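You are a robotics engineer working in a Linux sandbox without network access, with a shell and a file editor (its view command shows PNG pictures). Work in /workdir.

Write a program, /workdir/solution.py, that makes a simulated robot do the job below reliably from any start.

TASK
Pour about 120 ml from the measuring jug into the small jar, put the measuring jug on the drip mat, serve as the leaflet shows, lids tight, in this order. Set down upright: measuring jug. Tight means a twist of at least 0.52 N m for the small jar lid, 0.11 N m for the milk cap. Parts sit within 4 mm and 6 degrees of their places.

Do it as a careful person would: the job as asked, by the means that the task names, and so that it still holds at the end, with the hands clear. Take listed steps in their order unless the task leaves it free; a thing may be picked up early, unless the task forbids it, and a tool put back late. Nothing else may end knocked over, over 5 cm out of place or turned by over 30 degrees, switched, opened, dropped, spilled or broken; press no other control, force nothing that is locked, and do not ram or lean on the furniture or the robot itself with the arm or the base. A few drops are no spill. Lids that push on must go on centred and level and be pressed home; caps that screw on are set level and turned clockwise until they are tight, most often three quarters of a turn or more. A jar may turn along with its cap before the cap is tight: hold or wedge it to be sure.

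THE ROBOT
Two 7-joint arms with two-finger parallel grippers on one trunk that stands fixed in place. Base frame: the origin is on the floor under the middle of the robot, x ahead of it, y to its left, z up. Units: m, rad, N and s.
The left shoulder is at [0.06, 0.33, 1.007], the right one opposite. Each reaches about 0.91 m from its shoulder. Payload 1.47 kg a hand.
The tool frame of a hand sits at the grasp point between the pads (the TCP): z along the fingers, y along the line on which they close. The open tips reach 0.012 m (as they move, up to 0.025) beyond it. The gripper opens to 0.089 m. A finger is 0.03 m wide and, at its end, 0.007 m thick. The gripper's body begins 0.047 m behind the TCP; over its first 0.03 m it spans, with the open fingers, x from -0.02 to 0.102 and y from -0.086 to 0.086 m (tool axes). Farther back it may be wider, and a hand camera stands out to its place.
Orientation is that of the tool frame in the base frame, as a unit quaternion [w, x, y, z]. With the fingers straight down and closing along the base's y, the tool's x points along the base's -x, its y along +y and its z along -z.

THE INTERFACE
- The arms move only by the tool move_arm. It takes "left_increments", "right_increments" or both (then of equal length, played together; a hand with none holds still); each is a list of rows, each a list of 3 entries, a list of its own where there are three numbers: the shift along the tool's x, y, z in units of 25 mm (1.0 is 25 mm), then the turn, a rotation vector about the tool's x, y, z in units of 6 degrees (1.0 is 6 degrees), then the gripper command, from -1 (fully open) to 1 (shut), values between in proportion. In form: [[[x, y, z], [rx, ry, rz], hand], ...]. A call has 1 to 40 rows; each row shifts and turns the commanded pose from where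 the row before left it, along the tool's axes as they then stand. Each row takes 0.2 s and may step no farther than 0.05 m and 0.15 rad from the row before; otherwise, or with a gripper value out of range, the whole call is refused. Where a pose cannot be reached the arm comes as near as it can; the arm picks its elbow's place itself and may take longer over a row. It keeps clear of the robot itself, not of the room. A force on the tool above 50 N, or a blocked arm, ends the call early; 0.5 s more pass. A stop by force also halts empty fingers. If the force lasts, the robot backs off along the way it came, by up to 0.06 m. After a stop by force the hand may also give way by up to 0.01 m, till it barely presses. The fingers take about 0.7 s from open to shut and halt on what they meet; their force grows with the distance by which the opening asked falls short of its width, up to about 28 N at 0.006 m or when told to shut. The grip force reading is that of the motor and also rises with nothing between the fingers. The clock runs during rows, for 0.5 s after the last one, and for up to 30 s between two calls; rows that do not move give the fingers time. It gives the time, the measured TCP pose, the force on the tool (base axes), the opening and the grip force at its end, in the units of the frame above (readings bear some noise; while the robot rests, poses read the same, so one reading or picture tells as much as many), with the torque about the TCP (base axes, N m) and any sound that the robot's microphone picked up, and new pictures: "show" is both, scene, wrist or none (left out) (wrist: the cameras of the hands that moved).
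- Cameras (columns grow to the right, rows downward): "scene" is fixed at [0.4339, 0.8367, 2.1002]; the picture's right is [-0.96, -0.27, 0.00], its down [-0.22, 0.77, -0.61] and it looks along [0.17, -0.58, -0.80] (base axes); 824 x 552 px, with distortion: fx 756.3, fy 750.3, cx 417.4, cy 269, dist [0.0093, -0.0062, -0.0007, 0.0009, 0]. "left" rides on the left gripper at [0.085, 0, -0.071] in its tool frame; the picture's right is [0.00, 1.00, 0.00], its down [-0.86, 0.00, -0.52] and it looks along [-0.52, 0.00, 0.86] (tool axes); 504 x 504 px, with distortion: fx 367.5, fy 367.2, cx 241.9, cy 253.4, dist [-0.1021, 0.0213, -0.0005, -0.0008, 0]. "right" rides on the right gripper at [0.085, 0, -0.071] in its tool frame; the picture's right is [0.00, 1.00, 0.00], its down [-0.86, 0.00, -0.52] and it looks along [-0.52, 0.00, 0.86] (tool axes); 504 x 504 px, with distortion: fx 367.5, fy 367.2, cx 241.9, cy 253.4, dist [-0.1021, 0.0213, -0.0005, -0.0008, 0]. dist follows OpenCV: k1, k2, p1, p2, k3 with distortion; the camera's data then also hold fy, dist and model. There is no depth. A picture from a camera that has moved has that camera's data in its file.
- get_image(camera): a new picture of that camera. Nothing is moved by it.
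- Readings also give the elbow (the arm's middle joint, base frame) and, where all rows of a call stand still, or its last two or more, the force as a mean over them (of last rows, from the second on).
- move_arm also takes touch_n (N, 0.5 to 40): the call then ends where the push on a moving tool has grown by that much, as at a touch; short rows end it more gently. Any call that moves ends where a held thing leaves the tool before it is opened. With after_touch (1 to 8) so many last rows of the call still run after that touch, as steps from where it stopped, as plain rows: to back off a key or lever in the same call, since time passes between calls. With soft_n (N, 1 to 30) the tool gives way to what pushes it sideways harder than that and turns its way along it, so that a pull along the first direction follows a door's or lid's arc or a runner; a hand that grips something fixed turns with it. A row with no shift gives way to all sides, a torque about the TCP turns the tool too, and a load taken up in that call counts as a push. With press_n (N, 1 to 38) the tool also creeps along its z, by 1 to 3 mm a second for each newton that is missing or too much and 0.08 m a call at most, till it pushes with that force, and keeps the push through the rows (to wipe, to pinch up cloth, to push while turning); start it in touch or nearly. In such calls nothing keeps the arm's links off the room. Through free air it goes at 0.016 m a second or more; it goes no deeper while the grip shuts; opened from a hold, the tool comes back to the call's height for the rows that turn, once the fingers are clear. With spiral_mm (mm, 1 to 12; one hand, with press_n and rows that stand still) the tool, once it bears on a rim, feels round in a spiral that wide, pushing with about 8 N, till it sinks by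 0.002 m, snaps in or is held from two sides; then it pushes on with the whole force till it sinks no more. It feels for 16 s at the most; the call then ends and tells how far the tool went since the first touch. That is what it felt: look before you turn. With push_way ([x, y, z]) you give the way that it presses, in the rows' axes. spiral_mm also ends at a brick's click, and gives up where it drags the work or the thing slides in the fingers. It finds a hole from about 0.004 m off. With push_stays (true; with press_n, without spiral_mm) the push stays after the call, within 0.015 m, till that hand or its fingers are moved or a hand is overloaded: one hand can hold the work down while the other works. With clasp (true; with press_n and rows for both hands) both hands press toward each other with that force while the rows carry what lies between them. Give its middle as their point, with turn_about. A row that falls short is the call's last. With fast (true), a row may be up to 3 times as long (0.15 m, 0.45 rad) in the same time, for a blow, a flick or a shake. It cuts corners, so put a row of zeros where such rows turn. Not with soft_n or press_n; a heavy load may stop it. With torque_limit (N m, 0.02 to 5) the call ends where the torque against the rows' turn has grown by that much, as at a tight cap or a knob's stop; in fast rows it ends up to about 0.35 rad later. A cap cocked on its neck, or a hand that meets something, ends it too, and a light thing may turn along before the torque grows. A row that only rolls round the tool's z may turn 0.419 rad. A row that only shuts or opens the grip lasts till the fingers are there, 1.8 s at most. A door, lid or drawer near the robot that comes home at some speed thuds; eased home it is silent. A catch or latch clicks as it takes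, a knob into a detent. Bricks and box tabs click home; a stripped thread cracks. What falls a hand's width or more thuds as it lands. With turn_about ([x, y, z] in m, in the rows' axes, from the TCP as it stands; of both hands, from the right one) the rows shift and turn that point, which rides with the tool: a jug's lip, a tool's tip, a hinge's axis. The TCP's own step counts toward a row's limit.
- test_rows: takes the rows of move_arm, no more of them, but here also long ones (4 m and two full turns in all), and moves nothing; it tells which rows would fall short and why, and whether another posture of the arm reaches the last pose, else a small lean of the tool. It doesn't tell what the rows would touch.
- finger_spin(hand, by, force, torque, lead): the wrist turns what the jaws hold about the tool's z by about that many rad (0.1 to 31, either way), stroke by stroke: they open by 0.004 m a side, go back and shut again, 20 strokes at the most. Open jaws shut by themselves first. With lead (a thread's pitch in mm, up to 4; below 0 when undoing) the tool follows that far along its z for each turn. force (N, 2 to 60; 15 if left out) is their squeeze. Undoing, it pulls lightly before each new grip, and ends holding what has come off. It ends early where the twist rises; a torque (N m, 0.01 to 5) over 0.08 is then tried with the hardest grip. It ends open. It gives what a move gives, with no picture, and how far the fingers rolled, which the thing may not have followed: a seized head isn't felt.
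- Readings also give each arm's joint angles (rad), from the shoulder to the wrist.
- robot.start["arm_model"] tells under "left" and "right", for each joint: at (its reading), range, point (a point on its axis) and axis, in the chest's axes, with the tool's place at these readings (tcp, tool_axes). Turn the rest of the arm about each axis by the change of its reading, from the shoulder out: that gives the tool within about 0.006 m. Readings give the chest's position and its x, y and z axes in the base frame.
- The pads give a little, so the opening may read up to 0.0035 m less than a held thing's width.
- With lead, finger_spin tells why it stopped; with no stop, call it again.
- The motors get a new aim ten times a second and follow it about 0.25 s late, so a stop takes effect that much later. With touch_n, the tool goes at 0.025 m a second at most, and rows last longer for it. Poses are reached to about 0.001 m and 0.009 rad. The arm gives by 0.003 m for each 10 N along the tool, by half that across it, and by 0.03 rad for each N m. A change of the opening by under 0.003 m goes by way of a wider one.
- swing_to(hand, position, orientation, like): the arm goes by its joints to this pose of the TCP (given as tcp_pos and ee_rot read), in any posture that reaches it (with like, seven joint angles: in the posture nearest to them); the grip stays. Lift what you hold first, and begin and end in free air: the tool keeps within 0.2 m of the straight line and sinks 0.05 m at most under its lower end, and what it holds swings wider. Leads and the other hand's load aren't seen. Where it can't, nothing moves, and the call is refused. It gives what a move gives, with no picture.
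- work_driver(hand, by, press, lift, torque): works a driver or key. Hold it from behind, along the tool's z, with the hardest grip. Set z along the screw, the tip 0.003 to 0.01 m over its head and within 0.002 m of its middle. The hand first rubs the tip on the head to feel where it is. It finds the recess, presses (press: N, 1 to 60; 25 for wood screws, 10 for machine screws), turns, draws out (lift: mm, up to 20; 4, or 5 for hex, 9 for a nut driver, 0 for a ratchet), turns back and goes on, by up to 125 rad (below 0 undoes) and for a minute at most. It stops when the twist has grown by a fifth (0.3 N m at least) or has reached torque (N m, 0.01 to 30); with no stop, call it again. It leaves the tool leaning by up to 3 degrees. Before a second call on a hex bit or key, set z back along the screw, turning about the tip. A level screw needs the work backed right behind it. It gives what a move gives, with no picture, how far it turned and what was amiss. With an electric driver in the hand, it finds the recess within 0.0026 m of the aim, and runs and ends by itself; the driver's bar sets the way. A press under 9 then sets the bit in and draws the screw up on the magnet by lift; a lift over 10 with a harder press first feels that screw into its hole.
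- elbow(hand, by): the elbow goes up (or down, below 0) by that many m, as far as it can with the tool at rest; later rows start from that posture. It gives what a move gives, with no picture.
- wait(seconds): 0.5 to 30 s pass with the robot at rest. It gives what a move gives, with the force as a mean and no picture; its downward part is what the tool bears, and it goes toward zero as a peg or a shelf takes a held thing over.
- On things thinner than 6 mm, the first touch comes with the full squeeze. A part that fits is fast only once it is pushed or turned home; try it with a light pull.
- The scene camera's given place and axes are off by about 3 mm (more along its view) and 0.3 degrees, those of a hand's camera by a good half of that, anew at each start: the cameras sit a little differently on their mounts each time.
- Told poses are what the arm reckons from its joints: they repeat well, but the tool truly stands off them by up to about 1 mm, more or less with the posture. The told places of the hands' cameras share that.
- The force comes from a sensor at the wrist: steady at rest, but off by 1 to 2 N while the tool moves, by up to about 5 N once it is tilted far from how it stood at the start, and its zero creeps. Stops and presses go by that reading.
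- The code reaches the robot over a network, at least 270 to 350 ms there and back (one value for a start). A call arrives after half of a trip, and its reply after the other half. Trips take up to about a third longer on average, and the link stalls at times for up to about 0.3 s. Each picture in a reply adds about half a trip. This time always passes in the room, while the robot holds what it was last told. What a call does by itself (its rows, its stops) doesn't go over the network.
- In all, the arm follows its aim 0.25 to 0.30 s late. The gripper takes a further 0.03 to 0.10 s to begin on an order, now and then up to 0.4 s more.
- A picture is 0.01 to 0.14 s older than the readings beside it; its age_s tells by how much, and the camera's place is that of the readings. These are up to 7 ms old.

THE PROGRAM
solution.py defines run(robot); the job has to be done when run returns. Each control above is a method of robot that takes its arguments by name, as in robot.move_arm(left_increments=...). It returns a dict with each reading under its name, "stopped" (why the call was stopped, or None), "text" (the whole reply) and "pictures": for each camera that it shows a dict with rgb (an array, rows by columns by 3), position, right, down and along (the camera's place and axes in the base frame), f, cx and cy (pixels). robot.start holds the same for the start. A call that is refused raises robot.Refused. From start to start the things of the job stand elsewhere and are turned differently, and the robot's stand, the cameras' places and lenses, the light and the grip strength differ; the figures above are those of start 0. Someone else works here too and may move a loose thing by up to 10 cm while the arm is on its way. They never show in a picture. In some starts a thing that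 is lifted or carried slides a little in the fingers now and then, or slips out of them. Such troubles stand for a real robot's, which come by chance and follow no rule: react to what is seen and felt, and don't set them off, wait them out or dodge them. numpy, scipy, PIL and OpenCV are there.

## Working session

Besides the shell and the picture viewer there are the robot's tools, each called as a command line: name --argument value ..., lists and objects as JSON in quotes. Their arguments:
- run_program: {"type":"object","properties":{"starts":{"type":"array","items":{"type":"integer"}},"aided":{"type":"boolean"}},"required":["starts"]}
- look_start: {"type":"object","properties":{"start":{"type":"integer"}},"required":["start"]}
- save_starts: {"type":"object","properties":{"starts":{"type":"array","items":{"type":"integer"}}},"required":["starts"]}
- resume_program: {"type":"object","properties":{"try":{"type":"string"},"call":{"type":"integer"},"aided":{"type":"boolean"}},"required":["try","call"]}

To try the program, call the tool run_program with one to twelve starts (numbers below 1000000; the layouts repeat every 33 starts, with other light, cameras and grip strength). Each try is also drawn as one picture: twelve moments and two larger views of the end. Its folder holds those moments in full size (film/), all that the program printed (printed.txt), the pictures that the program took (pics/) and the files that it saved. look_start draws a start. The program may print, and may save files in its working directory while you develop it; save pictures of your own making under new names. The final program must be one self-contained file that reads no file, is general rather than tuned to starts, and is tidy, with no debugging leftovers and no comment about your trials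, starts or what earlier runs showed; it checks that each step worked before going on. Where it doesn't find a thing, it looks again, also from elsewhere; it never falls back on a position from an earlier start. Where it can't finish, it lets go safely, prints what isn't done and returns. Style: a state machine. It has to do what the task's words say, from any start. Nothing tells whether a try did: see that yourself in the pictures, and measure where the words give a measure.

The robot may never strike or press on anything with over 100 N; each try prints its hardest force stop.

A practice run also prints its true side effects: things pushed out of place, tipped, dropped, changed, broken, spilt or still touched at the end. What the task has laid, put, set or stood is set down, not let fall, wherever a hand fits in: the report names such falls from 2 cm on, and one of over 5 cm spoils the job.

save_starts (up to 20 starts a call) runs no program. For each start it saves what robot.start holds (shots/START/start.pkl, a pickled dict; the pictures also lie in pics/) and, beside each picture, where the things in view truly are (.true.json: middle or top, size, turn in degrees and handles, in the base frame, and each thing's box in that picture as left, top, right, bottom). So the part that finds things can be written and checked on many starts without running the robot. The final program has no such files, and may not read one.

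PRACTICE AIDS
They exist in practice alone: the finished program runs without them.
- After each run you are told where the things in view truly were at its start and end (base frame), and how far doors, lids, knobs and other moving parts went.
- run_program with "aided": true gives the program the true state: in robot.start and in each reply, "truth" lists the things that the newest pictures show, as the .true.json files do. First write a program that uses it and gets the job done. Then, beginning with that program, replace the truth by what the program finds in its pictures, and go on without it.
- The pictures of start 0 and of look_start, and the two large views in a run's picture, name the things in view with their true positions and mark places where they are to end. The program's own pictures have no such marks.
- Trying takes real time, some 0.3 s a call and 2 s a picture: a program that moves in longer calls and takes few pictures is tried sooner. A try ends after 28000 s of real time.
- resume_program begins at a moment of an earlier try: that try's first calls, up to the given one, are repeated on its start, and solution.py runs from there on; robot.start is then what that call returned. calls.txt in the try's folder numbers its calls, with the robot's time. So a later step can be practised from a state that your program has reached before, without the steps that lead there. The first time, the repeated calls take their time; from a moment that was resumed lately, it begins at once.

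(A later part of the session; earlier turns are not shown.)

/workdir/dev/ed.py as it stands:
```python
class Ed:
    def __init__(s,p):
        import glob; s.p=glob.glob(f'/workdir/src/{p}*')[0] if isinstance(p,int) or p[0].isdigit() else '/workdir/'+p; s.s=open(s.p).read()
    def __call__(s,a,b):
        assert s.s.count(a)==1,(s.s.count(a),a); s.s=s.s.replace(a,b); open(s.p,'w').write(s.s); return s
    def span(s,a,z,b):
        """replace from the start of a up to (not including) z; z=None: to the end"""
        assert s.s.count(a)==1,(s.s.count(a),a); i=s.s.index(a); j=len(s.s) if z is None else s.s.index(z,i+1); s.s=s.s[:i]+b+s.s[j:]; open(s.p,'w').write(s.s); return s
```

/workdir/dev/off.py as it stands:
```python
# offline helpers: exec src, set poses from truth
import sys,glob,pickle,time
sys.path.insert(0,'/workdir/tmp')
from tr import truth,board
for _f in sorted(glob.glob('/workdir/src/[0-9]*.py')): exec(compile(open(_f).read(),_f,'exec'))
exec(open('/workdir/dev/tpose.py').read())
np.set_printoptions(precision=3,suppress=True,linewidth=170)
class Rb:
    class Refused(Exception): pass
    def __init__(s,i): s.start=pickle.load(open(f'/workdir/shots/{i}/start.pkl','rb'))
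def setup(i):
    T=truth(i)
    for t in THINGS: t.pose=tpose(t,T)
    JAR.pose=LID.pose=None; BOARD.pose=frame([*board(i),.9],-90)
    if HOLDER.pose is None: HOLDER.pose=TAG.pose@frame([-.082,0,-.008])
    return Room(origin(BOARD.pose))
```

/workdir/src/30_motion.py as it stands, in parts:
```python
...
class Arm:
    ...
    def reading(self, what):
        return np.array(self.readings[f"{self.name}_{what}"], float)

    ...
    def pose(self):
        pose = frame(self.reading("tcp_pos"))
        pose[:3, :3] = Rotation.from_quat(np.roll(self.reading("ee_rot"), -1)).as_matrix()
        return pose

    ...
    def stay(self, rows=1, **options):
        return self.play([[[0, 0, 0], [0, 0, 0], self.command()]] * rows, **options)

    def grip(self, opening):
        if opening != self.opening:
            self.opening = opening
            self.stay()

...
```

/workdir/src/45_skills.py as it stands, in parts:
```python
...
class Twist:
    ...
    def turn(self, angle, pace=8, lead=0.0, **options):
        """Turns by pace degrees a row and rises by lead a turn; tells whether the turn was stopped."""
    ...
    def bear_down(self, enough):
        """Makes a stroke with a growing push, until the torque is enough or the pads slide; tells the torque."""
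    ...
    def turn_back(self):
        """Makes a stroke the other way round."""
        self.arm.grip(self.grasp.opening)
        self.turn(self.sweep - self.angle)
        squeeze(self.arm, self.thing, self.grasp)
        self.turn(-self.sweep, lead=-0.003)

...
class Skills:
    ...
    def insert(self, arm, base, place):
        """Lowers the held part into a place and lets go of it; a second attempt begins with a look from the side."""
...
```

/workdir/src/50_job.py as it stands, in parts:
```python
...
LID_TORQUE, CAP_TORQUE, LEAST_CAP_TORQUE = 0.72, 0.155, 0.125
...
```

```bash
cd /workdir && sed -n 300,326p src/45_skills.py; cat src/50_job.py
```

```text
        plans = arm.rate(np.stack([backed(tools, APPROACH), tools, shifted(tools, HOVER * Z)], 1),
                         hand_balls([options[0].opening, options[0].width]), blocks,
                         [grasp.cost / 2 for grasp, _ in pairs], self.resting(arm.other), breadth=100)
        for plan in plans:
            plan.grasp, plan.pose = pairs[plan.index]
        return plans

    def choices(self, thing, options, targets, but=()):
        """Ways to pick a thing up so that it can be put at one of the targets, the best first."""
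        blocks, found = self.room.blocks(thing, *but), []
        for arm in self.arms:
            picks = {plan.grasp: plan for plan in self.grasp_plans(arm, thing.alike([thing.pose]), options, blocks)[::-1]}
            places = {plan.grasp: plan for plan in self.grasp_plans(arm, thing.alike(targets), list(picks), blocks)[::-1]}
            found += [Choice(arm, grasp, picks[grasp], picks[grasp].cost + place.cost
                             + 0.3 * abs(picks[grasp].last - place.last).max()) for grasp, place in places.items()]
        return cheapest(found)

    def close_on(self, arm, thing, grasp, tool):
        """From the beginning of a stroke: has a last look at a thing, moves in and shuts the fingers on it."""
        arm.grip(grasp.opening)
        aim = inverse(thing.pose) @ tool
        self.sight(thing, self.eyes.shoot(arm))
        tool = thing.pose @ aim
        arm.move(backed(tool, 0.045))
        arm.way_out = -APPROACH * tool[:3, 2]
        reach_in(arm, thing, tool)
        squeeze(arm, thing, grasp)


# ------------------------------------------------------------------------------------------------ the job

PORTION = 120
SPOUT = np.array([-0.051, 0, 0.122])
# The spout's way while the jug tips: the tilt, how far it stays short of the jar's axis, its height over the rim.
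POUR_PATH = np.array([(0, 0.045, 0.105), (30, 0.026, 0.05), (55, 0.011, 0.024), (70, 0.007, 0.016), (88, 0.006, 0.012)])
# Nothing runs out up to this tilt; later the jug gives so many ml for one more degree, at some tilts.
DRY_TILT = 42
YIELD = ((70, 74, 78, 84), (10, 7, 4.5, 3))
# The torques that the closures are given, well above those that count as tight.
LID_TORQUE, CAP_TORQUE, LEAST_CAP_TORQUE = 0.72, 0.155, 0.125
# The torque at which a closure is snug; if that comes before it has made the given angle, it is cocked.
THREADS = {LID: (0.12, 110), CAP: (0.08, 200)}
RETRIES = 9


def pouring(jar, heading, tilt):
    """The jug's pose when it is tipped toward heading over a jar that stands at a point."""
    short, height = (np.interp(tilt, POUR_PATH[:, 0], POUR_PATH[:, k]) for k in (1, 2))
    lip = frame(jar + (JAR.height + height) * Z - short * direction(heading), heading + 180)
    return turned(lip, lip[:3, 1], -tilt) @ frame(-SPOUT)


class Job(Skills):
    """The state machine. Each state does one step, checks it, and names the next state."""

    def __init__(self, robot):
        super().__init__(robot)
        self.undone = ["pouring", "jug on the mat"] + [part.name for part in PARTS]
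        self.doubts = []
        self.wound = Counter()
        self.poured, self.tilt = 0.0, 55.0

    def run(self):
        state, entries, setbacks = self.survey, Counter(), 0
        while state and entries[state] <= RETRIES:
            entries[state] += 1
            self.left.whim = self.right.whim = np.clip(0.6 * (setbacks - 1), 0, 2)
            try:
                if setbacks:
                    self.recover(setbacks)
                state, setbacks = state(), 0
                self.confirmed.clear()
            except (Setback, self.robot.Refused) as setback:
                print(f"{state.__name__}: {setback}")
                setbacks += 1
                if isinstance(setback, Astray) and setback.thing not in self.doubts:
                    self.doubts.append(setback.thing)
        self.stand_down()
        print("Not done: " + ", ".join(self.undone) if self.undone else "The order is served.")

    def done(self, step):
        self.undone = [other for other in self.undone if other != step]

    # Setbacks

    def free_hands(self):
        """Gets both hands clear; a thing that is still held stays in its hand."""
        for arm in self.arms:
            try:
                arm.check_grip()
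            except Setback:
                arm.held.pose = frame(origin(arm.pose @ arm.hold) * (1, 1, 0) + COUNTER * Z)
                arm.grasp.cost += 1
                self.doubts.append(arm.held)
                arm.held = None
            if not arm.held and arm.opening == 0:
                arm.grip(min(arm.width + 0.02, OPEN))
        for arm in self.arms:
            arm.withdraw()

    def recover(self, setbacks):
        """Finds what is in doubt; when setbacks keep coming, looks over the whole counter again."""
        self.free_hands()
        if setbacks % 3 == 0 and not self.doubts and MAT.pose is not None:
            self.room.headroom = HEADROOM
            pictures = self.overview()
            for thing in (thing for thing in THINGS if thing.pose is not None):
                match = self.eyes.track(thing, pictures, thing.pose)
                if match.length > 100 and (match.quality < LIKELY or norm(origin(match.pose) - origin(thing.pose)) > 0.005):
                    self.doubts.append(thing)
        while self.doubts:
            thing, before = self.doubts[0], self.doubts[0].pose
            self.confirmed.discard(thing)
            self.locate(thing)
            if thing.has_pose(before):
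                self.confirmed.add(thing)
            self.doubts.pop(0)
        if self.room:
            self.room.headroom = 0.0

    def put_aside(self, arm):
        """Stands the held thing in its socket or on a bare spot; if the hand cannot do that, it is laid down."""
        thing = arm.held
        if thing in SOCKETS:
            self.insert(arm, HOLDER, SOCKETS[thing])
            return
        spots = self.bare_spots(thing, origin(arm.pose @ arm.hold), 8)
        targets = [frame(spot, yaw) for spot in spots for yaw in (ALL_ROUND if thing in HANDLES else (0,))
                   if self.has_room(thing, frame(spot, yaw))]
        self.set_down(arm, lying(thing, spots) if thing in ACROSS and not self.place_plans(arm, targets) else targets)

    def let_go(self, arm):
        """The last resort: lowers the load at the side of the counter until it bears on something."""
        self.leave_the_way(arm)
        arm.probe(shifted(arm.pose, (COUNTER - arm.pose[2, 3]) * Z), step=0.005, touch_n=4)
        self.release(arm)

    def stand_down(self):
        """Puts down whatever is still held and takes the hands away."""
        for arm, step in itertools.product(self.arms if self.room else (), (self.put_aside, self.let_go, self.park)):
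            self.room.headroom = 0.0
            try:
                self.free_hands()
                if arm.held or step == self.park:
                    step(arm)
            except (Setback, self.robot.Refused) as setback:
                print(f"standing down: {setback}")

    def has_room(self, thing, pose):
        """Whether a vessel's handle would be clear of other things."""
        return thing not in HANDLES or distance_to(self.room.clutter(thing), apply(pose, (0.06, 0, 0.025))) > 0.025

    # Getting ready to pour

    def survey(self):
        """Finds the board, by which the room is known, and then everything else."""
        eyes = self.eyes
        pictures = [eyes.shoot(arm) for arm in self.arms]
        if not self.room:
            board = eyes.find(BOARD, pictures + [eyes.shoot()])
            if not board:
                for arm in self.arms:
                    arm.move(shifted(arm.pose, (0.0, 0.04 * arm.model.side, 0.01)))
                raise Setback("the serving board is not in sight")
            BOARD.pose = board.pose
            self.room = eyes.room = Room(origin(BOARD.pose))
        self.room.headroom = HEADROOM
        pictures += self.overview()
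        unsure = []
        for thing in (thing for thing in THINGS if thing not in (JAR, LID)):
            match = eyes.find(thing, pictures)
            if not match and thing is not COLLAR:
                pictures = pictures[:8] + self.overview(self.left.random.uniform(-60, 60))
                match = eyes.find(thing, pictures)
                if not match:
                    raise Setback(f"the {thing.name} is not in sight")
            thing.pose, thing.base = match and match.pose, HOLDER if thing in SOCKETS else None
            if thing is MAT:
                eyes.correct_aims(pictures, FLAT)
            if thing is not COLLAR and not (match.quality > SURE and match.handle_seen and thing.upright):
                unsure.append(thing)
        for thing in sorted(unsure, key=lambda thing: thing.pose[1, 3]):
            self.locate(thing, glimpsed=True)
        self.room.headroom = 0.0
        return self.stage_jar

    def watched_pour(self, arm, spot, hold):
        """The best plan to tip the jug over a jar at a spot, with plans for the other hand to watch; or None."""
        strokes = [[pouring(spot, heading, tilt) @ inverse(hold) for tilt in POUR_PATH[:, 0]] for heading in ALL_ROUND]
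        hand = np.concatenate([hand_balls([JUG_BY_HANDLE[0].width]), JUG.balls(hold)])
        for plan in arm.rate(strokes, hand, self.room.blocks(JUG, JAR, CLOSED_JAR), 0.0, self.resting(arm.other))[:5]:
            plan.views = self.view_plans(arm.other, spot + 0.055 * Z, 0.22, 20, None, plan.space(hand))
            if plan.views:
                return plan
        return None

    def stage_jar(self):
        """Stands the jar where two hands can turn its lid and, while it is empty, the jug can be tipped over it."""
        jar = CLOSED_JAR if CLOSED_JAR.pose is not None or self.holding(CLOSED_JAR) else JAR
        filled = "jug on the mat" not in self.undone
        if self.holding(jar):
            self.put_aside(self.holding(jar))
        within = [(self.left.model.shoulder, 0.575), (self.right.model.shoulder, 0.86)]
        found = []
        for number, spot in enumerate(self.room.free_spots(0.048, origin(jar.pose), within, jar)[:14]):
            targets = [frame(spot, yaw) for yaw in ALL_ROUND if self.has_room(jar, frame(spot, yaw))]
            pour = targets and (filled or self.watched_pour(self.left, spot, inverse(JUG_BY_HANDLE[1].tool)))
            holds = pour and self.hold_plans(frame(spot, -90), -1 if filled else 1, list(map(yaw_of, targets)))
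            for options, extra in (([frame(spot, holds[0].yaw)], 0), (targets, 2)) if holds else ():
                choices = self.choices(jar, GRASPS[jar], options)
                if choices:
                    found.append((holds[0].cost + choices[0].cost + extra + (0 if filled else pour.cost), options, choices))
                    break
            found.sort(key=lambda option: option[0])
            if found and found[0][0] < 9 + 1.5 * number:
                break
        if not found:
            raise Setback("there is no room to work on the jar")
        _, targets, choices = found[0]
        self.set_down(self.pick(jar, choices), targets)
        return self.take_jug if jar is JAR else self.tighten_lid if filled else self.open_jar

    def open_jar(self):
        """One hand holds the jar by its handle; the other undoes the lid until a light pull lifts it."""
        if CLOSED_JAR.pose is None:
            return self.lay_lid_aside
        holder = self.hold_jar(1)
        if not holder:
            return self.stage_jar
        twist = self.come_to_twist(CLOSED_JAR, 1, holder)
        arm, loosened = twist.arm, 0
        for _ in range(4 + int(500 / twist.sweep)):
            rise = min(loosened, 300) / 360 * 0.004
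            twist.grip(rise + 0.0095 if loosened else 0.0)
            if loosened:
                twist.turn(twist.sweep, lead=0.003)
            else:
                twist.break_loose()
            if twist.resistance < 0.3:
                loosened += twist.angle
            hold = inverse(arm.pose) @ frame(twist.centre + (rise - LID.height / 2) * Z)
            if loosened > 200 and not arm.probe(shifted(arm.pose, 0.012 * Z), step=0.002, touch_n=4)["stopped"]:
                JAR.pose, LID.pose, CLOSED_JAR.pose = CLOSED_JAR.pose, arm.pose @ hold, None
                arm.take(LID, twist.grasp)
                self.lift(arm)
                holder.grip(JAR_BY_HANDLE[0].opening)
                holder.withdraw()
                self.sight(JAR, self.eyes.shoot(holder))
                return self.lay_lid_aside
        raise Astray(CLOSED_JAR, "its lid does not come off")

    def lay_lid_aside(self):
        arm = self.holding(LID)
        if arm:
            self.park(arm.other)
            spots = self.room.free_spots(0.05, BOARD.middle + (-0.2, 0.15, 0), [(arm.model.shoulder, 0.63)])
            self.set_down(arm, [frame(spot) for spot in spots if norm(spot - origin(JAR.pose)) > 0.15][:3])
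        return self.take_jug

    @staticmethod
    def on_mat():
        return [MAT.pose @ frame(MAT_FLOOR * Z, yaw) for yaw in ALL_ROUND]

    def jug_choices(self, targets, kinds=JUG_ANYHOW):
        return cheapest(choice for options in kinds for choice in self.choices(JUG, options, targets))

    def take_jug(self):
        """Takes the jug by its handle; if that points the wrong way, the jug is first stood elsewhere."""
        if self.holding(JUG):
            self.put_aside(self.holding(JUG))
        spot, choices = origin(JAR.pose), []
        for choice in self.jug_choices(self.on_mat(), (JUG_BY_HANDLE, JUG_ASKEW)):
            plan = len(choices) < 5 and self.watched_pour(choice.arm, spot, inverse(choice.grasp.tool))
            if plan:
                choice.cost += plan.cost
                choices.append(choice)
        if choices:
            self.pick(JUG, cheapest(choices))
            return self.pour
        return self.stage_jug

    def stage_jug(self):
        """Stands the jug where a hand that can pour gets at its handle."""
        if self.holding(JUG):
            return self.take_jug
        spots = self.room.free_spots(0.055, origin(JUG.pose), [(self.left.model.shoulder, 0.85)], JUG)[:25]
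        poses = [frame(spot, yaw) for spot in spots for yaw in ALL_ROUND if self.has_room(JUG, frame(spot, yaw))]
        for options, arm in itertools.product((JUG_BY_HANDLE, JUG_ASKEW[1::3]), self.arms):
            fit = [grasp for grasp in options if self.watched_pour(arm, origin(JAR.pose), inverse(grasp.tool))]
            targets = [plan.pose for plan in self.grasp_plans(arm, poses, fit, self.room.blocks(JUG)) if plan.cost < 4]
            choices = self.jug_choices(targets)
            if choices:
                self.set_down(self.pick(JUG, choices), targets)
                return self.take_jug
        return self.stage_jar

    # Pouring

    def pour(self):
        """Tips the jug little by little while the other hand's camera reads the level in the jar."""
        arm = self.holding(JUG)
        plan = arm and lean_of(arm.pose @ arm.hold) < ASKEW and self.watched_pour(arm, origin(JAR.pose), arm.hold)
        if not plan:
            return self.take_jug
        self.park(arm.other)
        self.go(arm, [plan], "the jar")
        self.look_in_hand(arm)
        self.go(arm.other, plan.views, "watch the jar")
        arm.other.grip(OPEN)
        from_the_side = self.eyes.shoot(arm.other)
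        self.sight(JAR, from_the_side)
        backdrop = self.eyes.surfaces(from_the_side) * (abs(FILLINGS - self.poured) > 10)

        def tipped(tilts):
            return [pouring(origin(JAR.pose), ALL_ROUND[plan.index], tilt) @ inverse(arm.hold) for tilt in tilts]

        def read_level(seconds, most):
            arm.call("wait", seconds=seconds)
            clarity = self.eyes.surfaces(self.eyes.shoot(arm.other)) - backdrop
            clarity *= (FILLINGS > self.poured - 15) & (FILLINGS < most)
            if clarity.max() > 0.18:
                self.poured = FILLINGS[np.argmax(clarity)]
            elif self.poured > 30 or self.tilt > 73:
                raise Setback("the level in the jar cannot be seen")

        try:
            arm.move(*tipped([0, 30, DRY_TILT]), turn=0.07)
            self.look_in_hand(arm)
            arm.move(*tipped([DRY_TILT, 55, self.tilt]), step=0.008, turn=0.04)
            while self.poured < PORTION - 3 and self.tilt < POUR_PATH[-1, 0]:
                step = np.clip(0.8 * (PORTION - self.poured) / np.interp(self.tilt, *YIELD), 0.5, 4)
                self.tilt += step
                arm.move(*tipped([self.tilt]), turn=0.012)
                read_level(1.0 + 3.0 * (self.poured > 0), self.poured + 12 * step + 25)
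                if self.poured >= PORTION - 3:
                    read_level(5.0, self.poured + 10)
        finally:
            arm.move(*tipped([tilt for tilt in POUR_PATH[::-1, 0] if tilt <= lean_of(arm.pose @ arm.hold)]), turn=0.09)
        if abs(self.poured - PORTION) < 12:
            self.done("pouring")
        return self.put_jug_on_mat

    def jug_is_on_mat(self):
        return not self.holding(JUG) and norm(origin(JUG.pose) - origin(MAT.pose)) < 0.015

    def put_jug_on_mat(self):
        if not self.jug_is_on_mat():
            arm = self.holding(JUG) or self.pick(JUG, self.jug_choices(self.on_mat()))
            self.park(arm.other)
            self.set_down(arm, self.on_mat(), MAT)
            return self.put_jug_on_mat
        self.done("jug on the mat")
        return self.seat_jar if JAR.name in self.undone else self.inspect

    # Serving

    @staticmethod
    def in_place(part):
        base, place = PLACES[part]
        return part.pose is not None and lean_of(part.pose) < 6 and norm(
            (origin(part.pose) - origin(base.pose @ place)) * (1, 1, 0.4)) < 0.0045

    def may_offer_again(self, arm):
        """Whether the held part is worth another attempt at its place, or had better be gripped anew."""
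        part, (base, place) = arm.held, PLACES[arm.held]
        hopeful = arm.attempts < 4 if part in SOCKETS else arm.attempts < 2 and arm.grasp in GRASPS[part]
        return hopeful and self.place_plans(arm, [base.pose @ place], base)

    def seat(self, part):
        """Brings a part to its place and lets go of it there, unless it is there already."""
        if not self.in_place(part):
            arm = self.holding(part)
            if arm and not self.may_offer_again(arm):
                self.put_aside(arm)
            arm = self.holding(part) or self.fetch(part)
            self.park(arm.other)
            self.wound[part], arm.sounds = 0, ""
            self.insert(arm, *PLACES[part])
            if not self.in_place(part):
                raise Astray(part, "it does not sit in its place")

    def seat_jar(self):
        self.seat(JAR)
        return self.fit_lid

    def wind(self, lid):
        """Winds a closure down, pressing so that its vessel stays put, until it is snug; the hand keeps hold of it."""
        (base, place), (snug, least) = PLACES[lid], THREADS[lid]
        twist = self.come_to_twist(lid, -1)
        drop, stops = lid.pose[2, 3] - (base.pose @ place)[2, 3], 0
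        while self.wound[lid] < 3.5 * least and not (stops and self.wound[lid] > least):
            if stops == 3:
                twist.turn(-twist.angle)
                for _ in range(int(self.wound.pop(lid) / twist.sweep) + 1):
                    twist.turn_back()
                raise Astray(lid, "it sits cocked")
            twist.grip(-min(self.wound[lid] / 360 * 0.003, drop))
            stops = stops + 1 if twist.turn(twist.sweep, press_n=12, torque_limit=snug) else 0
            self.wound[lid] += twist.angle
        twist.home = -drop
        lid.pose = shifted(lid.pose, -drop * Z)
        return twist

    def fit_lid(self):
        if CLOSED_JAR.pose is None:
            self.seat(LID)
            twist = self.wind(LID)
            CLOSED_JAR.pose, CLOSED_JAR.base, JAR.pose, LID.pose = JAR.pose, BOARD, None, None
            twist.leave()
        return self.tighten_lid

    def tighten_lid(self):
        """One hand holds the jar by its handle while the other turns the lid until the wrist feels it tight."""
        self.locate(CLOSED_JAR, glimpsed=True)
        holder = self.hold_jar(-1)
        if not holder:
            return self.stage_jar
        twist = self.come_to_twist(CLOSED_JAR, -1, holder)
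        for _ in range(2 + int(300 / twist.sweep)):
            twist.grip()
            twist.turn(twist.sweep - 8, pace=2, torque_limit=0.8 * LID_TORQUE)
            while twist.resistance < LID_TORQUE and twist.angle < twist.sweep - 3:
                twist.turn(3, pace=1.5)
            if twist.resistance >= LID_TORQUE:
                twist.leave()
                holder.grip(JAR_BY_HANDLE[0].opening)
                holder.withdraw()
                self.done(LID.name)
                return self.face_handle
        raise Astray(CLOSED_JAR, "its lid does not get tight")

    def face_handle(self):
        """Turns the jar until its handle points as in the leaflet."""
        self.seat(CLOSED_JAR)
        for _ in range(3):
            self.locate(CLOSED_JAR, glimpsed=True)
            turn = yaw_of(inverse(CLOSED_JAR.pose) @ BOARD.pose @ PLACES[JAR][1])
            if abs(turn) < 2.5:
                self.done(JAR.name)
                return self.seat_bottle
            self.turn_jar(turn)
        raise Setback("the jar's handle does not point the right way")

    def seat_bottle(self):
        self.seat(BOTTLE)
        self.done(BOTTLE.name)
        return self.fit_cap

    def fit_cap(self):
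        """Screws the cap on; a firm push keeps the bottle from turning until the wrist feels the cap tight."""
        if CAP.name not in self.undone:
            return self.seat_vial
        self.seat(CAP)
        twist = self.wind(CAP)
        arm, reached = twist.arm, 0.0
        for attempt in range(4):
            if reached < (CAP_TORQUE if attempt < 2 else LEAST_CAP_TORQUE):
                reached = max(reached, twist.bear_down(CAP_TORQUE))
        twist.leave()
        self.sight(CAP, self.eyes.shoot(arm))
        if reached < LEAST_CAP_TORQUE:
            raise Setback(f"the milk cap took only {reached:.2f} N m")
        self.done(CAP.name)
        return self.seat_vial

    def seat_vial(self):
        self.seat(VIAL)
        self.done(VIAL.name)
        return self.fit_cork

    def fit_cork(self):
        """Sets the cork in the vial; if it is not heard to snap in, it is pressed home."""
        self.seat(CORK)
        if not any("snap" in arm.sounds or "click" in arm.sounds for arm in self.arms) and CORK.name in self.undone:
            self.press_cork()
        self.done(CORK.name)
        return self.seat_straw

    def press_cork(self):
        """Presses on the cork with the shut finger tips."""
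        top = apply(CORK.pose, CORK.height * Z)
        options = list(itertools.product(ALL_ROUND, (90, 80, 70)))
        tools = np.array([shifted(backed(tool_pose(top, heading, pitch), tip_reach(0)), 0.012 * np.cos(np.radians(pitch)) * Z)
                          for heading, pitch in options])
        for arm in sorted(self.arms, key=lambda arm: norm(origin(arm.pose) - top)):
            plans = arm.rate(np.stack([shifted(tools, HOVER * Z), shifted(tools, -0.01 * Z)], 1), hand_balls([0, 0.04]),
                             self.room.blocks(CORK, VIAL), [(90 - pitch) / 5 for _, pitch in options],
                             self.resting(arm.other))
            if plans:
                break
        self.park(arm.other)
        tool = tools[self.go(arm, plans, "the cork").index]
        arm.grip(0)
        arm.way_out = HOVER * Z
        arm.move(shifted(tool, 0.008 * Z))
        self.lower(arm, tool)
        arm.stay(8, press_n=28, push_way=(-arm.pose[2, :3]).tolist())
        arm.withdraw()
        arm.grip(0.05)
        CORK.pose = VIAL.pose @ PLACES[CORK][1]
        self.sight(CORK, self.eyes.shoot(arm))

    def seat_straw(self):
        self.seat(STRAW)
        self.done(STRAW.name)
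        return self.seat_stirrer

    def seat_stirrer(self):
        self.seat(STIRRER)
        for _ in range(3):
            if lean_of(STIRRER.pose) > 2:
                self.straighten(STIRRER)
        self.done(STIRRER.name)
        return self.seat_tag

    def seat_tag(self):
        self.seat(TAG)
        self.done(TAG.name)
        return self.inspect

    def inspect(self):
        """Has a last look at the mat and the board, and goes back to whatever is no longer right."""
        picture = self.look_at(JUG.middle, 0.3, 58)
        for thing in MAT, JUG:
            self.sight(thing, picture)
        if not self.jug_is_on_mat():
            self.undone.append("jug on the mat")
            return self.put_jug_on_mat
        pictures = [self.look_at(BOARD.middle + 0.04 * Z, 0.34, 52, turn) for turn in (-30, 30)]
        self.sight(BOARD, *pictures)
        for part, state in ((CLOSED_JAR, self.face_handle), (BOTTLE, self.seat_bottle), (CAP, self.fit_cap),
                            (VIAL, self.seat_vial), (CORK, self.fit_cork), (STRAW, self.seat_straw),
                            (STIRRER, self.seat_stirrer), (TAG, self.seat_tag)):
            self.sight(part, *pictures)
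            if not self.in_place(part):
                self.undone.append((JAR if part is CLOSED_JAR else part).name)
                return state
        return None


def run(robot):
    Job(robot).run()
```

```bash
cd /workdir && python dev/torq.py '018*'; cat dev/torq.py
```

```text
018 137 23.6 | 11:11v3 14:16v3 15:15v3   LID 0.54 0.72 0.80
018 151 27.8 | 14:4 15:12v3 18:15v3 20:15v4 | 15:14 13:11v3   LID 0.53 0.66 0.75
018 152 27.9 | 14:10v2 17:10v2 17:14v2 18:14v3 20:14v3 20:26v3   LID 0.60 0.66 0.75
018 154 27.8 | 12:6v3 15:11v3 16:16v3 17:15v3   LID 0.63 0.71 0.75
018 160 28.4 | 13:16 14:13v3 16:10v3 17:19v4 19:16v4   LID -0.11 0.63 0.73
018 173 26.9 | 12:6 13:7 16:12 16:11 18:12 19:23   LID 0.59 0.67 0.77
018 178 28.2 | 14:8 17:16 18:15   LID 0.60 0.68 0.76
018 181 27.9 | 14:11 16:16 16:13 18:19 20:12 18:13v6 | 14:15 16:20   LID 0.60 0.67 0.78
018 183 27.8 | 13:10 16:-3 15:9v3 18:15v3 20:16v3   LID 0.55 0.66 0.78
018 189 28.1 | 14:4 15:15 17:13 18:20   LID 0.69 0.72 0.74
018 196 28.3 | 14:10 14:10 18:13 19:16 20:15   LID 0.62 0.69 0.75
import re,glob,sys,numpy as np
for d in sorted(glob.glob('/workdir/runs/'+sys.argv[1])):
    out=[];lid=[]; 
    for l in open(d+'/log.txt'):
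        m=re.match(r'#\d+ [\d.]+ ([lr]) (\S+) .*?(\[[-\d.,]*\]) (\[[-\d.,]*\]) (\[[-\d.,]*\]) ([\d.]+) ([\d.]+) y',l)
        if not m: continue
        p,f,mo=(np.array(eval(m[k])) for k in(3,4,5))
        if m[2].endswith('grip/reach_in'):
            p0,f0,m0=p,f,mo
            if 'bear' in m[2]: out.append('|')
        if m[2]=='bear_down/turn' or m[2].endswith('/bear_down/turn'): out.append(f"{f[2]-f0[2]:.0f}:{(mo[2]-m0[2])*100:.0f}"+(f"v{(p0[2]-p[2])*1000:.0f}" if p0[2]-p[2]>.002 else '')); g=m[7]
        if 'tighten_lid/turn' in m[2]: lid.append(f"{mo[2]-m0[2]:.2f}")
    if out: print(d[-12:-9],d[-3:],g,*out,'  LID',*lid[-3:])
```

```bash
cd /workdir && sed -e 's/(f"v{(p0\[2\]-p\[2\])\*1000:.0f}" if p0\[2\]-p\[2\]>.002 else .."*)/f"v{(p0[2]-p[2])*1000:.1f}"/' dev/torq.py > tmp/tq.py && grep -n "v{" tmp/tq.py | head -2 && python tmp/tq.py '01[48]*' && cp tmp/tq.py dev/torq.py; grep -n "TWISTS" -A3 src/35_things.py
```

```text
11:        if m[2]=='bear_down/turn' or m[2].endswith('/bear_down/turn'): out.append(f"{f[2]-f0[2]:.0f}:{(mo[2]-m0[2])*100:.0f}"+f"v{(p0[2]-p[2])*1000:.1f}"); g=m[7]
014 133 23.4 | 12:11v0.6 13:12v1.4 13:14v3.7 16:12v3.7 16:11v3.9 | 11:9v0.0 13:9v0.0 15:10v0.0 16:10v0.4 16:10v0.4 16:11v0.5 18:14v0.6   LID 0.61 0.72 0.77
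014 135 27.7 | 14:11v2.1 16:21v2.0 17:17v2.4   LID 0.67 0.72 0.78
014 138 28.3 | 14:11v0.3 15:9v0.6 16:14v1.1 16:12v3.1 15:6v8.9 | 13:6v1.9 16:11v2.9 16:4v3.1 19:16v3.3 20:11v3.4 21:26v3.7   LID 0.68 0.71 0.84
014 141 27.9 | 14:17v0.3 16:18v0.3   LID 0.26 0.66 0.75
014 146 28.0 | 14:14v0.1 14:14v2.9 16:15v7.3 | 13:1v2.0 16:15v2.4 17:16v2.7 18:15v2.9 20:13v3.0 21:21v3.5   LID 0.65 0.70 0.75
014 159 27.9 | 14:11v0.4 15:13v0.8 15:10v3.9 16:10v7.4 | 14:12v0.1 15:9v0.4 14:10v2.2 16:2v6.4 | 14:8v-0.3 17:13v0.0 17:9v0.7 17:13v2.2 16:9v7.4 | 14:9v-0.1 13:4v2.8 18:11v2.9 19:14v2.9 20:8v3.1 21:14v3.3 21:12v3.7 | 13:5v0.3 15:9v0.3 17:17v0.3 18:11v0.3 19:16v0.4 20:13v0.5 19:16v2.4 | 14:9v0.4 15:13v0.4 17:15v1.2 16:6v3.9   LID 0.64 0.67 0.82
014 162 28.0 | 13:10v0.0 15:11v1.0 16:9v3.3 15:9v8.1 | 15:13v0.2 16:13v0.3 17:12v0.8 19:13v1.0 20:20v1.1   LID 0.06 0.65 0.73
018 137 23.6 | 11:11v2.6 14:16v2.6 15:15v2.6   LID 0.54 0.72 0.80
018 151 27.8 | 14:4v1.4 15:12v3.3 18:15v3.5 20:15v3.8 | 15:14v-0.4 13:11v3.4   LID 0.53 0.66 0.75
018 152 27.9 | 14:10v2.3 17:10v2.4 17:14v2.4 18:14v2.7 20:14v2.8 20:26v3.0   LID 0.60 0.66 0.75
018 154 27.8 | 12:6v2.6 15:11v2.7 16:16v2.9 17:15v3.4   LID 0.63 0.71 0.75
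018 160 28.4 | 13:16v0.9 14:13v3.3 16:10v3.4 17:19v3.6 19:16v3.6   LID -0.11 0.63 0.73
018 173 26.9 | 12:6v0.6 13:7v0.7 16:12v1.1 16:11v1.1 18:12v1.2 19:23v1.5   LID 0.59 0.67 0.77
018 178 28.2 | 14:8v1.5 17:16v1.6 18:15v1.8   LID 0.60 0.68 0.76
018 181 27.9 | 14:11v0.1 16:16v0.3 16:13v0.3 18:19v0.8 20:12v1.7 18:13v6.0 | 14:15v-0.4 16:20v-0.3   LID 0.60 0.67 0.78
018 183 27.8 | 13:10v-0.1 16:-3v0.4 15:9v3.2 18:15v3.3 20:16v3.3   LID 0.55 0.66 0.78
018 189 28.1 | 14:4v0.9 15:15v1.0 17:13v1.1 18:20v1.2   LID 0.69 0.72 0.74
018 196 28.3 | 14:10v0.7 14:10v0.8 18:13v0.8 19:16v0.9 20:15v1.2   LID 0.62 0.69 0.75
167:TWISTS = {LID: grasps((0, 0, 7), 64, 5, (90,), 90) + grasps((0, 0, 7), 64, 6, (80, 70, 60), 90, cost=2)
168-          + grasps((0, 0, 11), 64, 5, (45, 30), 90, cost=2),
169-          CAP: grasps((0, 0, 7), 34, 13, (90,), 90) + grasps((0, 0, 7), 34, 14, (80, 70, 60), 90, cost=2)}
170-
```

```bash
cd /workdir && cat > tmp/e.py <<'EOF'
import sys; sys.path.insert(0,'/workdir/dev')
from ed import Ed
e=Ed(45)
e.span('    def bear_down(self, enough):','    def turn_back(self):','''    def bear_down(self):
        """Makes a stroke with a push that grows as far as the pads hold; tells the torque toward its end."""
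        self.grip(self.home)
        arm, torques = self.arm, [0.0]
        strength, height = float(arm.reading("grasp_force")), arm.pose[2, 3]
        for share in np.linspace(0.54, 0.8, 7):
            self.turn(min(self.sweep / 7, 12), pace=2, press_n=min(share * strength, 30), push_stays=True)
            if arm.pose[2, 3] < height - 0.005:
                break
            torques.append(self.resistance)
        arm.stay(4, press_n=1, push_way=(-arm.pose[2, :3]).tolist())
        return np.mean(torques[-3:])

''')
e=Ed(50)
e('twist.bear_down(CAP_TORQUE)','twist.bear_down()')
e('0.72, 0.155, 0.125','0.72, 0.15, 0.125')
EOF
python tmp/e.py; cat dev/mock2.sh; cat dev/mock.py; nproc
```

```text
#!/bin/bash
cd /workdir; export OMP_NUM_THREADS=1 OPENBLAS_NUM_THREADS=1
(python dev/mock.py "list($1)[::2]" > tmp/a.txt 2>&1 & python dev/mock.py "list($1)[1::2]" > tmp/b.txt 2>&1; wait); cat tmp/a.txt tmp/b.txt | sed 's/Not done: \([a-z ]*\),.*/ND \1/'
# kinematic stand-in (no contacts, perfect eyes): planning failures and exceptions offline. usage: mock.py "range(33)" [v]
exec(open('/workdir/dev/off.py').read())
import traceback; RETRIES=2
V=len(sys.argv)>2
class Mock:
    class Refused(Exception): pass
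    def __init__(s,n):
        s.start=pickle.load(open(f'/workdir/shots/{n%33}/start.pkl','rb')); s.r=dict(s.start); s.r['stopped']=None
        s.m={h:ArmModel(s.start['arm_model'][h],1.0071*Z) for h in('left','right')}
    def set(s,h,q):
        if not np.isfinite(s.m[h].strain(q)) and not (np.isfinite(q).all() and (q>s.m[h].low).all() and (q<s.m[h].high).all()): raise Setback(f'MOCK lost {np.array(s.r[h+"_joint angles"]).round(2)} '+'/'.join(f.name for f in traceback.extract_stack()[-9:-4]))
        p=s.m[h].tool(q); s.r.update({h+'_joint angles':q,h+'_tcp_pos':origin(p).round(4).tolist(),h+'_ee_rot':np.roll(Rotation.from_matrix(p[:3,:3]).as_quat(),1)}); return dict(s.r)
    def swing_to(s,hand,position,orientation,like): s.r['time_s']+=1.5+abs(np.array(like)-s.r[hand+'_joint angles']).max(); s.r['stopped']=None; return s.set(hand,np.array(like))
    def wait(s,seconds): s.r['time_s']+=seconds+.35; return dict(s.r)
    def move_arm(s,turn_about=(0,0,0),**k):
        h='left' if 'left_increments' in k else 'right'; q=np.array(s.r[h+'_joint angles']); p=s.m[h].tool(q)@frame(turn_about); P=[]
        assert 0<len(k[h+'_increments'])<=40
        for d,w,g in k[h+'_increments']:
            assert norm(np.array(w))*6<8.59 and norm(np.array(d))<2
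            m=frame(np.array(d)*.025); m[:3,:3]=spin(np.radians(w)*6); p=p@m; P.append(p@frame(-np.array(turn_about)))
        if g<1: s.r[h+'_width']=(1-g)/2*.089; s.r[h+'_moment']=[0,0,0]
        s.r[h+'_grasp_force']=28; s.r['time_s']+=.85+.2*len(P); s.r['stopped']='torque' if k.get('torque_limit',0)>.2 else None
        if 'torque_limit' in k or 'push_stays' in k: s.r[h+'_moment']=[0,0,.8]
        return s.set(h,s.m[h].track(q[None],np.array([P]))[0,-1])
def squeeze(arm,thing,grasp): arm.grip(0); arm.robot.r[arm.name+'_width']=arm.readings[arm.name+'_width']=grasp.width
class M:
    def __init__(s,p): s.pose=p; s.quality=s.lines=.8; s.handle_seen=True; s.length=500
class Eyes:
    def __init__(s,*a): pass
    def shoot(s,arm=None): return 1
    def find(s,t,p,near=None): return M(TRUE[t] if near is None else t.pose) if TRUE[t] is not None or near is not None else None
    def track(s,t,p,pose): return M(pose)
    def settle_on(s,t,p,pose): return M(pose)
    def in_hand(s,a,p): return a.hold
    def correct_aims(s,*a): pass
    def surfaces(s,p): return np.exp(-(FILLINGS-np.interp(J.tilt,[63,64,67,70,72,74,76,78,80,88],[-20,2,24,52,72,86,99,108,116,140]))**2)
_pick=Skills.pick
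def pick(s,t,c):
    a=_pick(s,t,c); TXT.append(f'{t.name.split()[-1]}:{a.name[0]}{np.degrees(np.arctan2(-a.pose[2,2],a.pose[2,0])):.0f}/{c[0].cost:.0f}'); return a
Skills.pick=pick
_rt=Arm.route; RT=[]
def rt(s,*a):
    t0=time.process_time(); r=_rt(s,*a); RT.append((a[-1],0 if r is None else len(r),time.process_time()-t0))
    if V and r is None and a[-1]>30:
        hand=s.hand(); print('FAIL',s.name,s.posture,a[0],origin(s.pose),origin(s.model.tool(a[0])),yaw_of(s.pose),yaw_of(s.model.tool(a[0])),a[2])
        floor=np.minimum(s.gaps(np.array([s.posture,a[0]]),hand,a[1]).min(0)-.002,0)
        for q in s.posture,a[0]:
            E,c=s.exits(q,hand,a[1],floor); C,rad=s.outline(E,hand)
            print(' exits',len(E),'room',((distance_to(a[1],C)-rad).min(1)*1000).round(),'arm',((distance_to_balls(*s.other.outline(),C)-rad-BODY_MARGIN).min(1)*1000).round())
        from collections import Counter; K=Counter(); _sc=Arm.swing_cost
        def sc(s,q0,q1,hand,bl,floor):
            c=_sc(s,q0,q1,hand,bl,floor)
            sh=np.linspace(0,1,30)[:,None]; Q=q0+sh*(q1-q0); C,rad=s.outline(Q,hand); m=.025*np.sqrt(4*sh*(1-sh))
            G=np.array([distance_to(bl,C)-rad-m,distance_to_balls(*s.other.outline(),C)-rad-BODY_MARGIN-m,s.gaps(Q,hand,bl)])-floor; k,t,b=np.unravel_index(G.argmin(),G.shape)
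            K[('ok',round(c)) if np.isfinite(c) else f"{'room arm self'.split()[k]} b{b-len(s.model.balls)} s{t//10} {C[t,b].round(1)}"]+=1; return c
        Arm.swing_cost=sc; r=_rt(s,*a); Arm.swing_cost=_sc; print(' stops',r is not None,K.most_common(8),sum(K.values()))
        raise KeyError
    return r
Arm.route=rt
_ct=Skills.come_to_twist
def ct(s,*a):
    t=_ct(s,*a); TXT.append(f'[{t.arm.name[0]}{t.sense*t.sweep:.0f}'+(f'@{180-lean_of(t.start):.0f}' if lean_of(t.start)<179 else '')+'h'*(len(a)>2)+']'); return t
Skills.come_to_twist=ct
_hp=Skills.hold_plans
def hp(s,*a):
    r=_hp(s,*a)
    if traceback.extract_stack()[-2].name=='hold_jar': TXT.append(f'H{r[0].cost:.1f}' if r else 'H-')
    return r
Skills.hold_plans=hp
FALL=pickle.load(open('/workdir/dev/fallen.pkl','rb')) if glob.glob('/workdir/dev/fallen.pkl') else {}
for n in eval(sys.argv[1]):
    setup(n%33); TRUE={t:FALL.get((n%33,t.name),t.pose) for t in THINGS}; TXT=[]; RT=[]; t0=time.process_time()
    for t in THINGS:
        if n>32 and TRUE[t] is not None and 80<lean_of(TRUE[t])<100: TRUE[t]=turned(TRUE[t],Z,n//33*90,t.middle)
    for t in THINGS: t.pose=t.base=None
    r=Mock(n); J=Job(r); _print=print; print=lambda *a:TXT.append('\n   !'+' '.join(map(str,a))) if 'served' not in a[0] else 0
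    try: J.run()
    except Exception: TXT.append(traceback.format_exc()[-900:]*('KeyError\n' not in traceback.format_exc()))
    print=_print; print(n,f"{r.r['time_s']:.0f}s cpu{time.process_time()-t0:.0f} rt{sum(x[2] for x in RT):.0f}/{len(RT)} big{sum(x[0]>30 for x in RT)} fail{sum(x[0]>30 and not x[1] for x in RT)}",*[x for i,x in enumerate(TXT) if x[:1]!='\n' or x not in TXT[:i]],flush=True)
2
```

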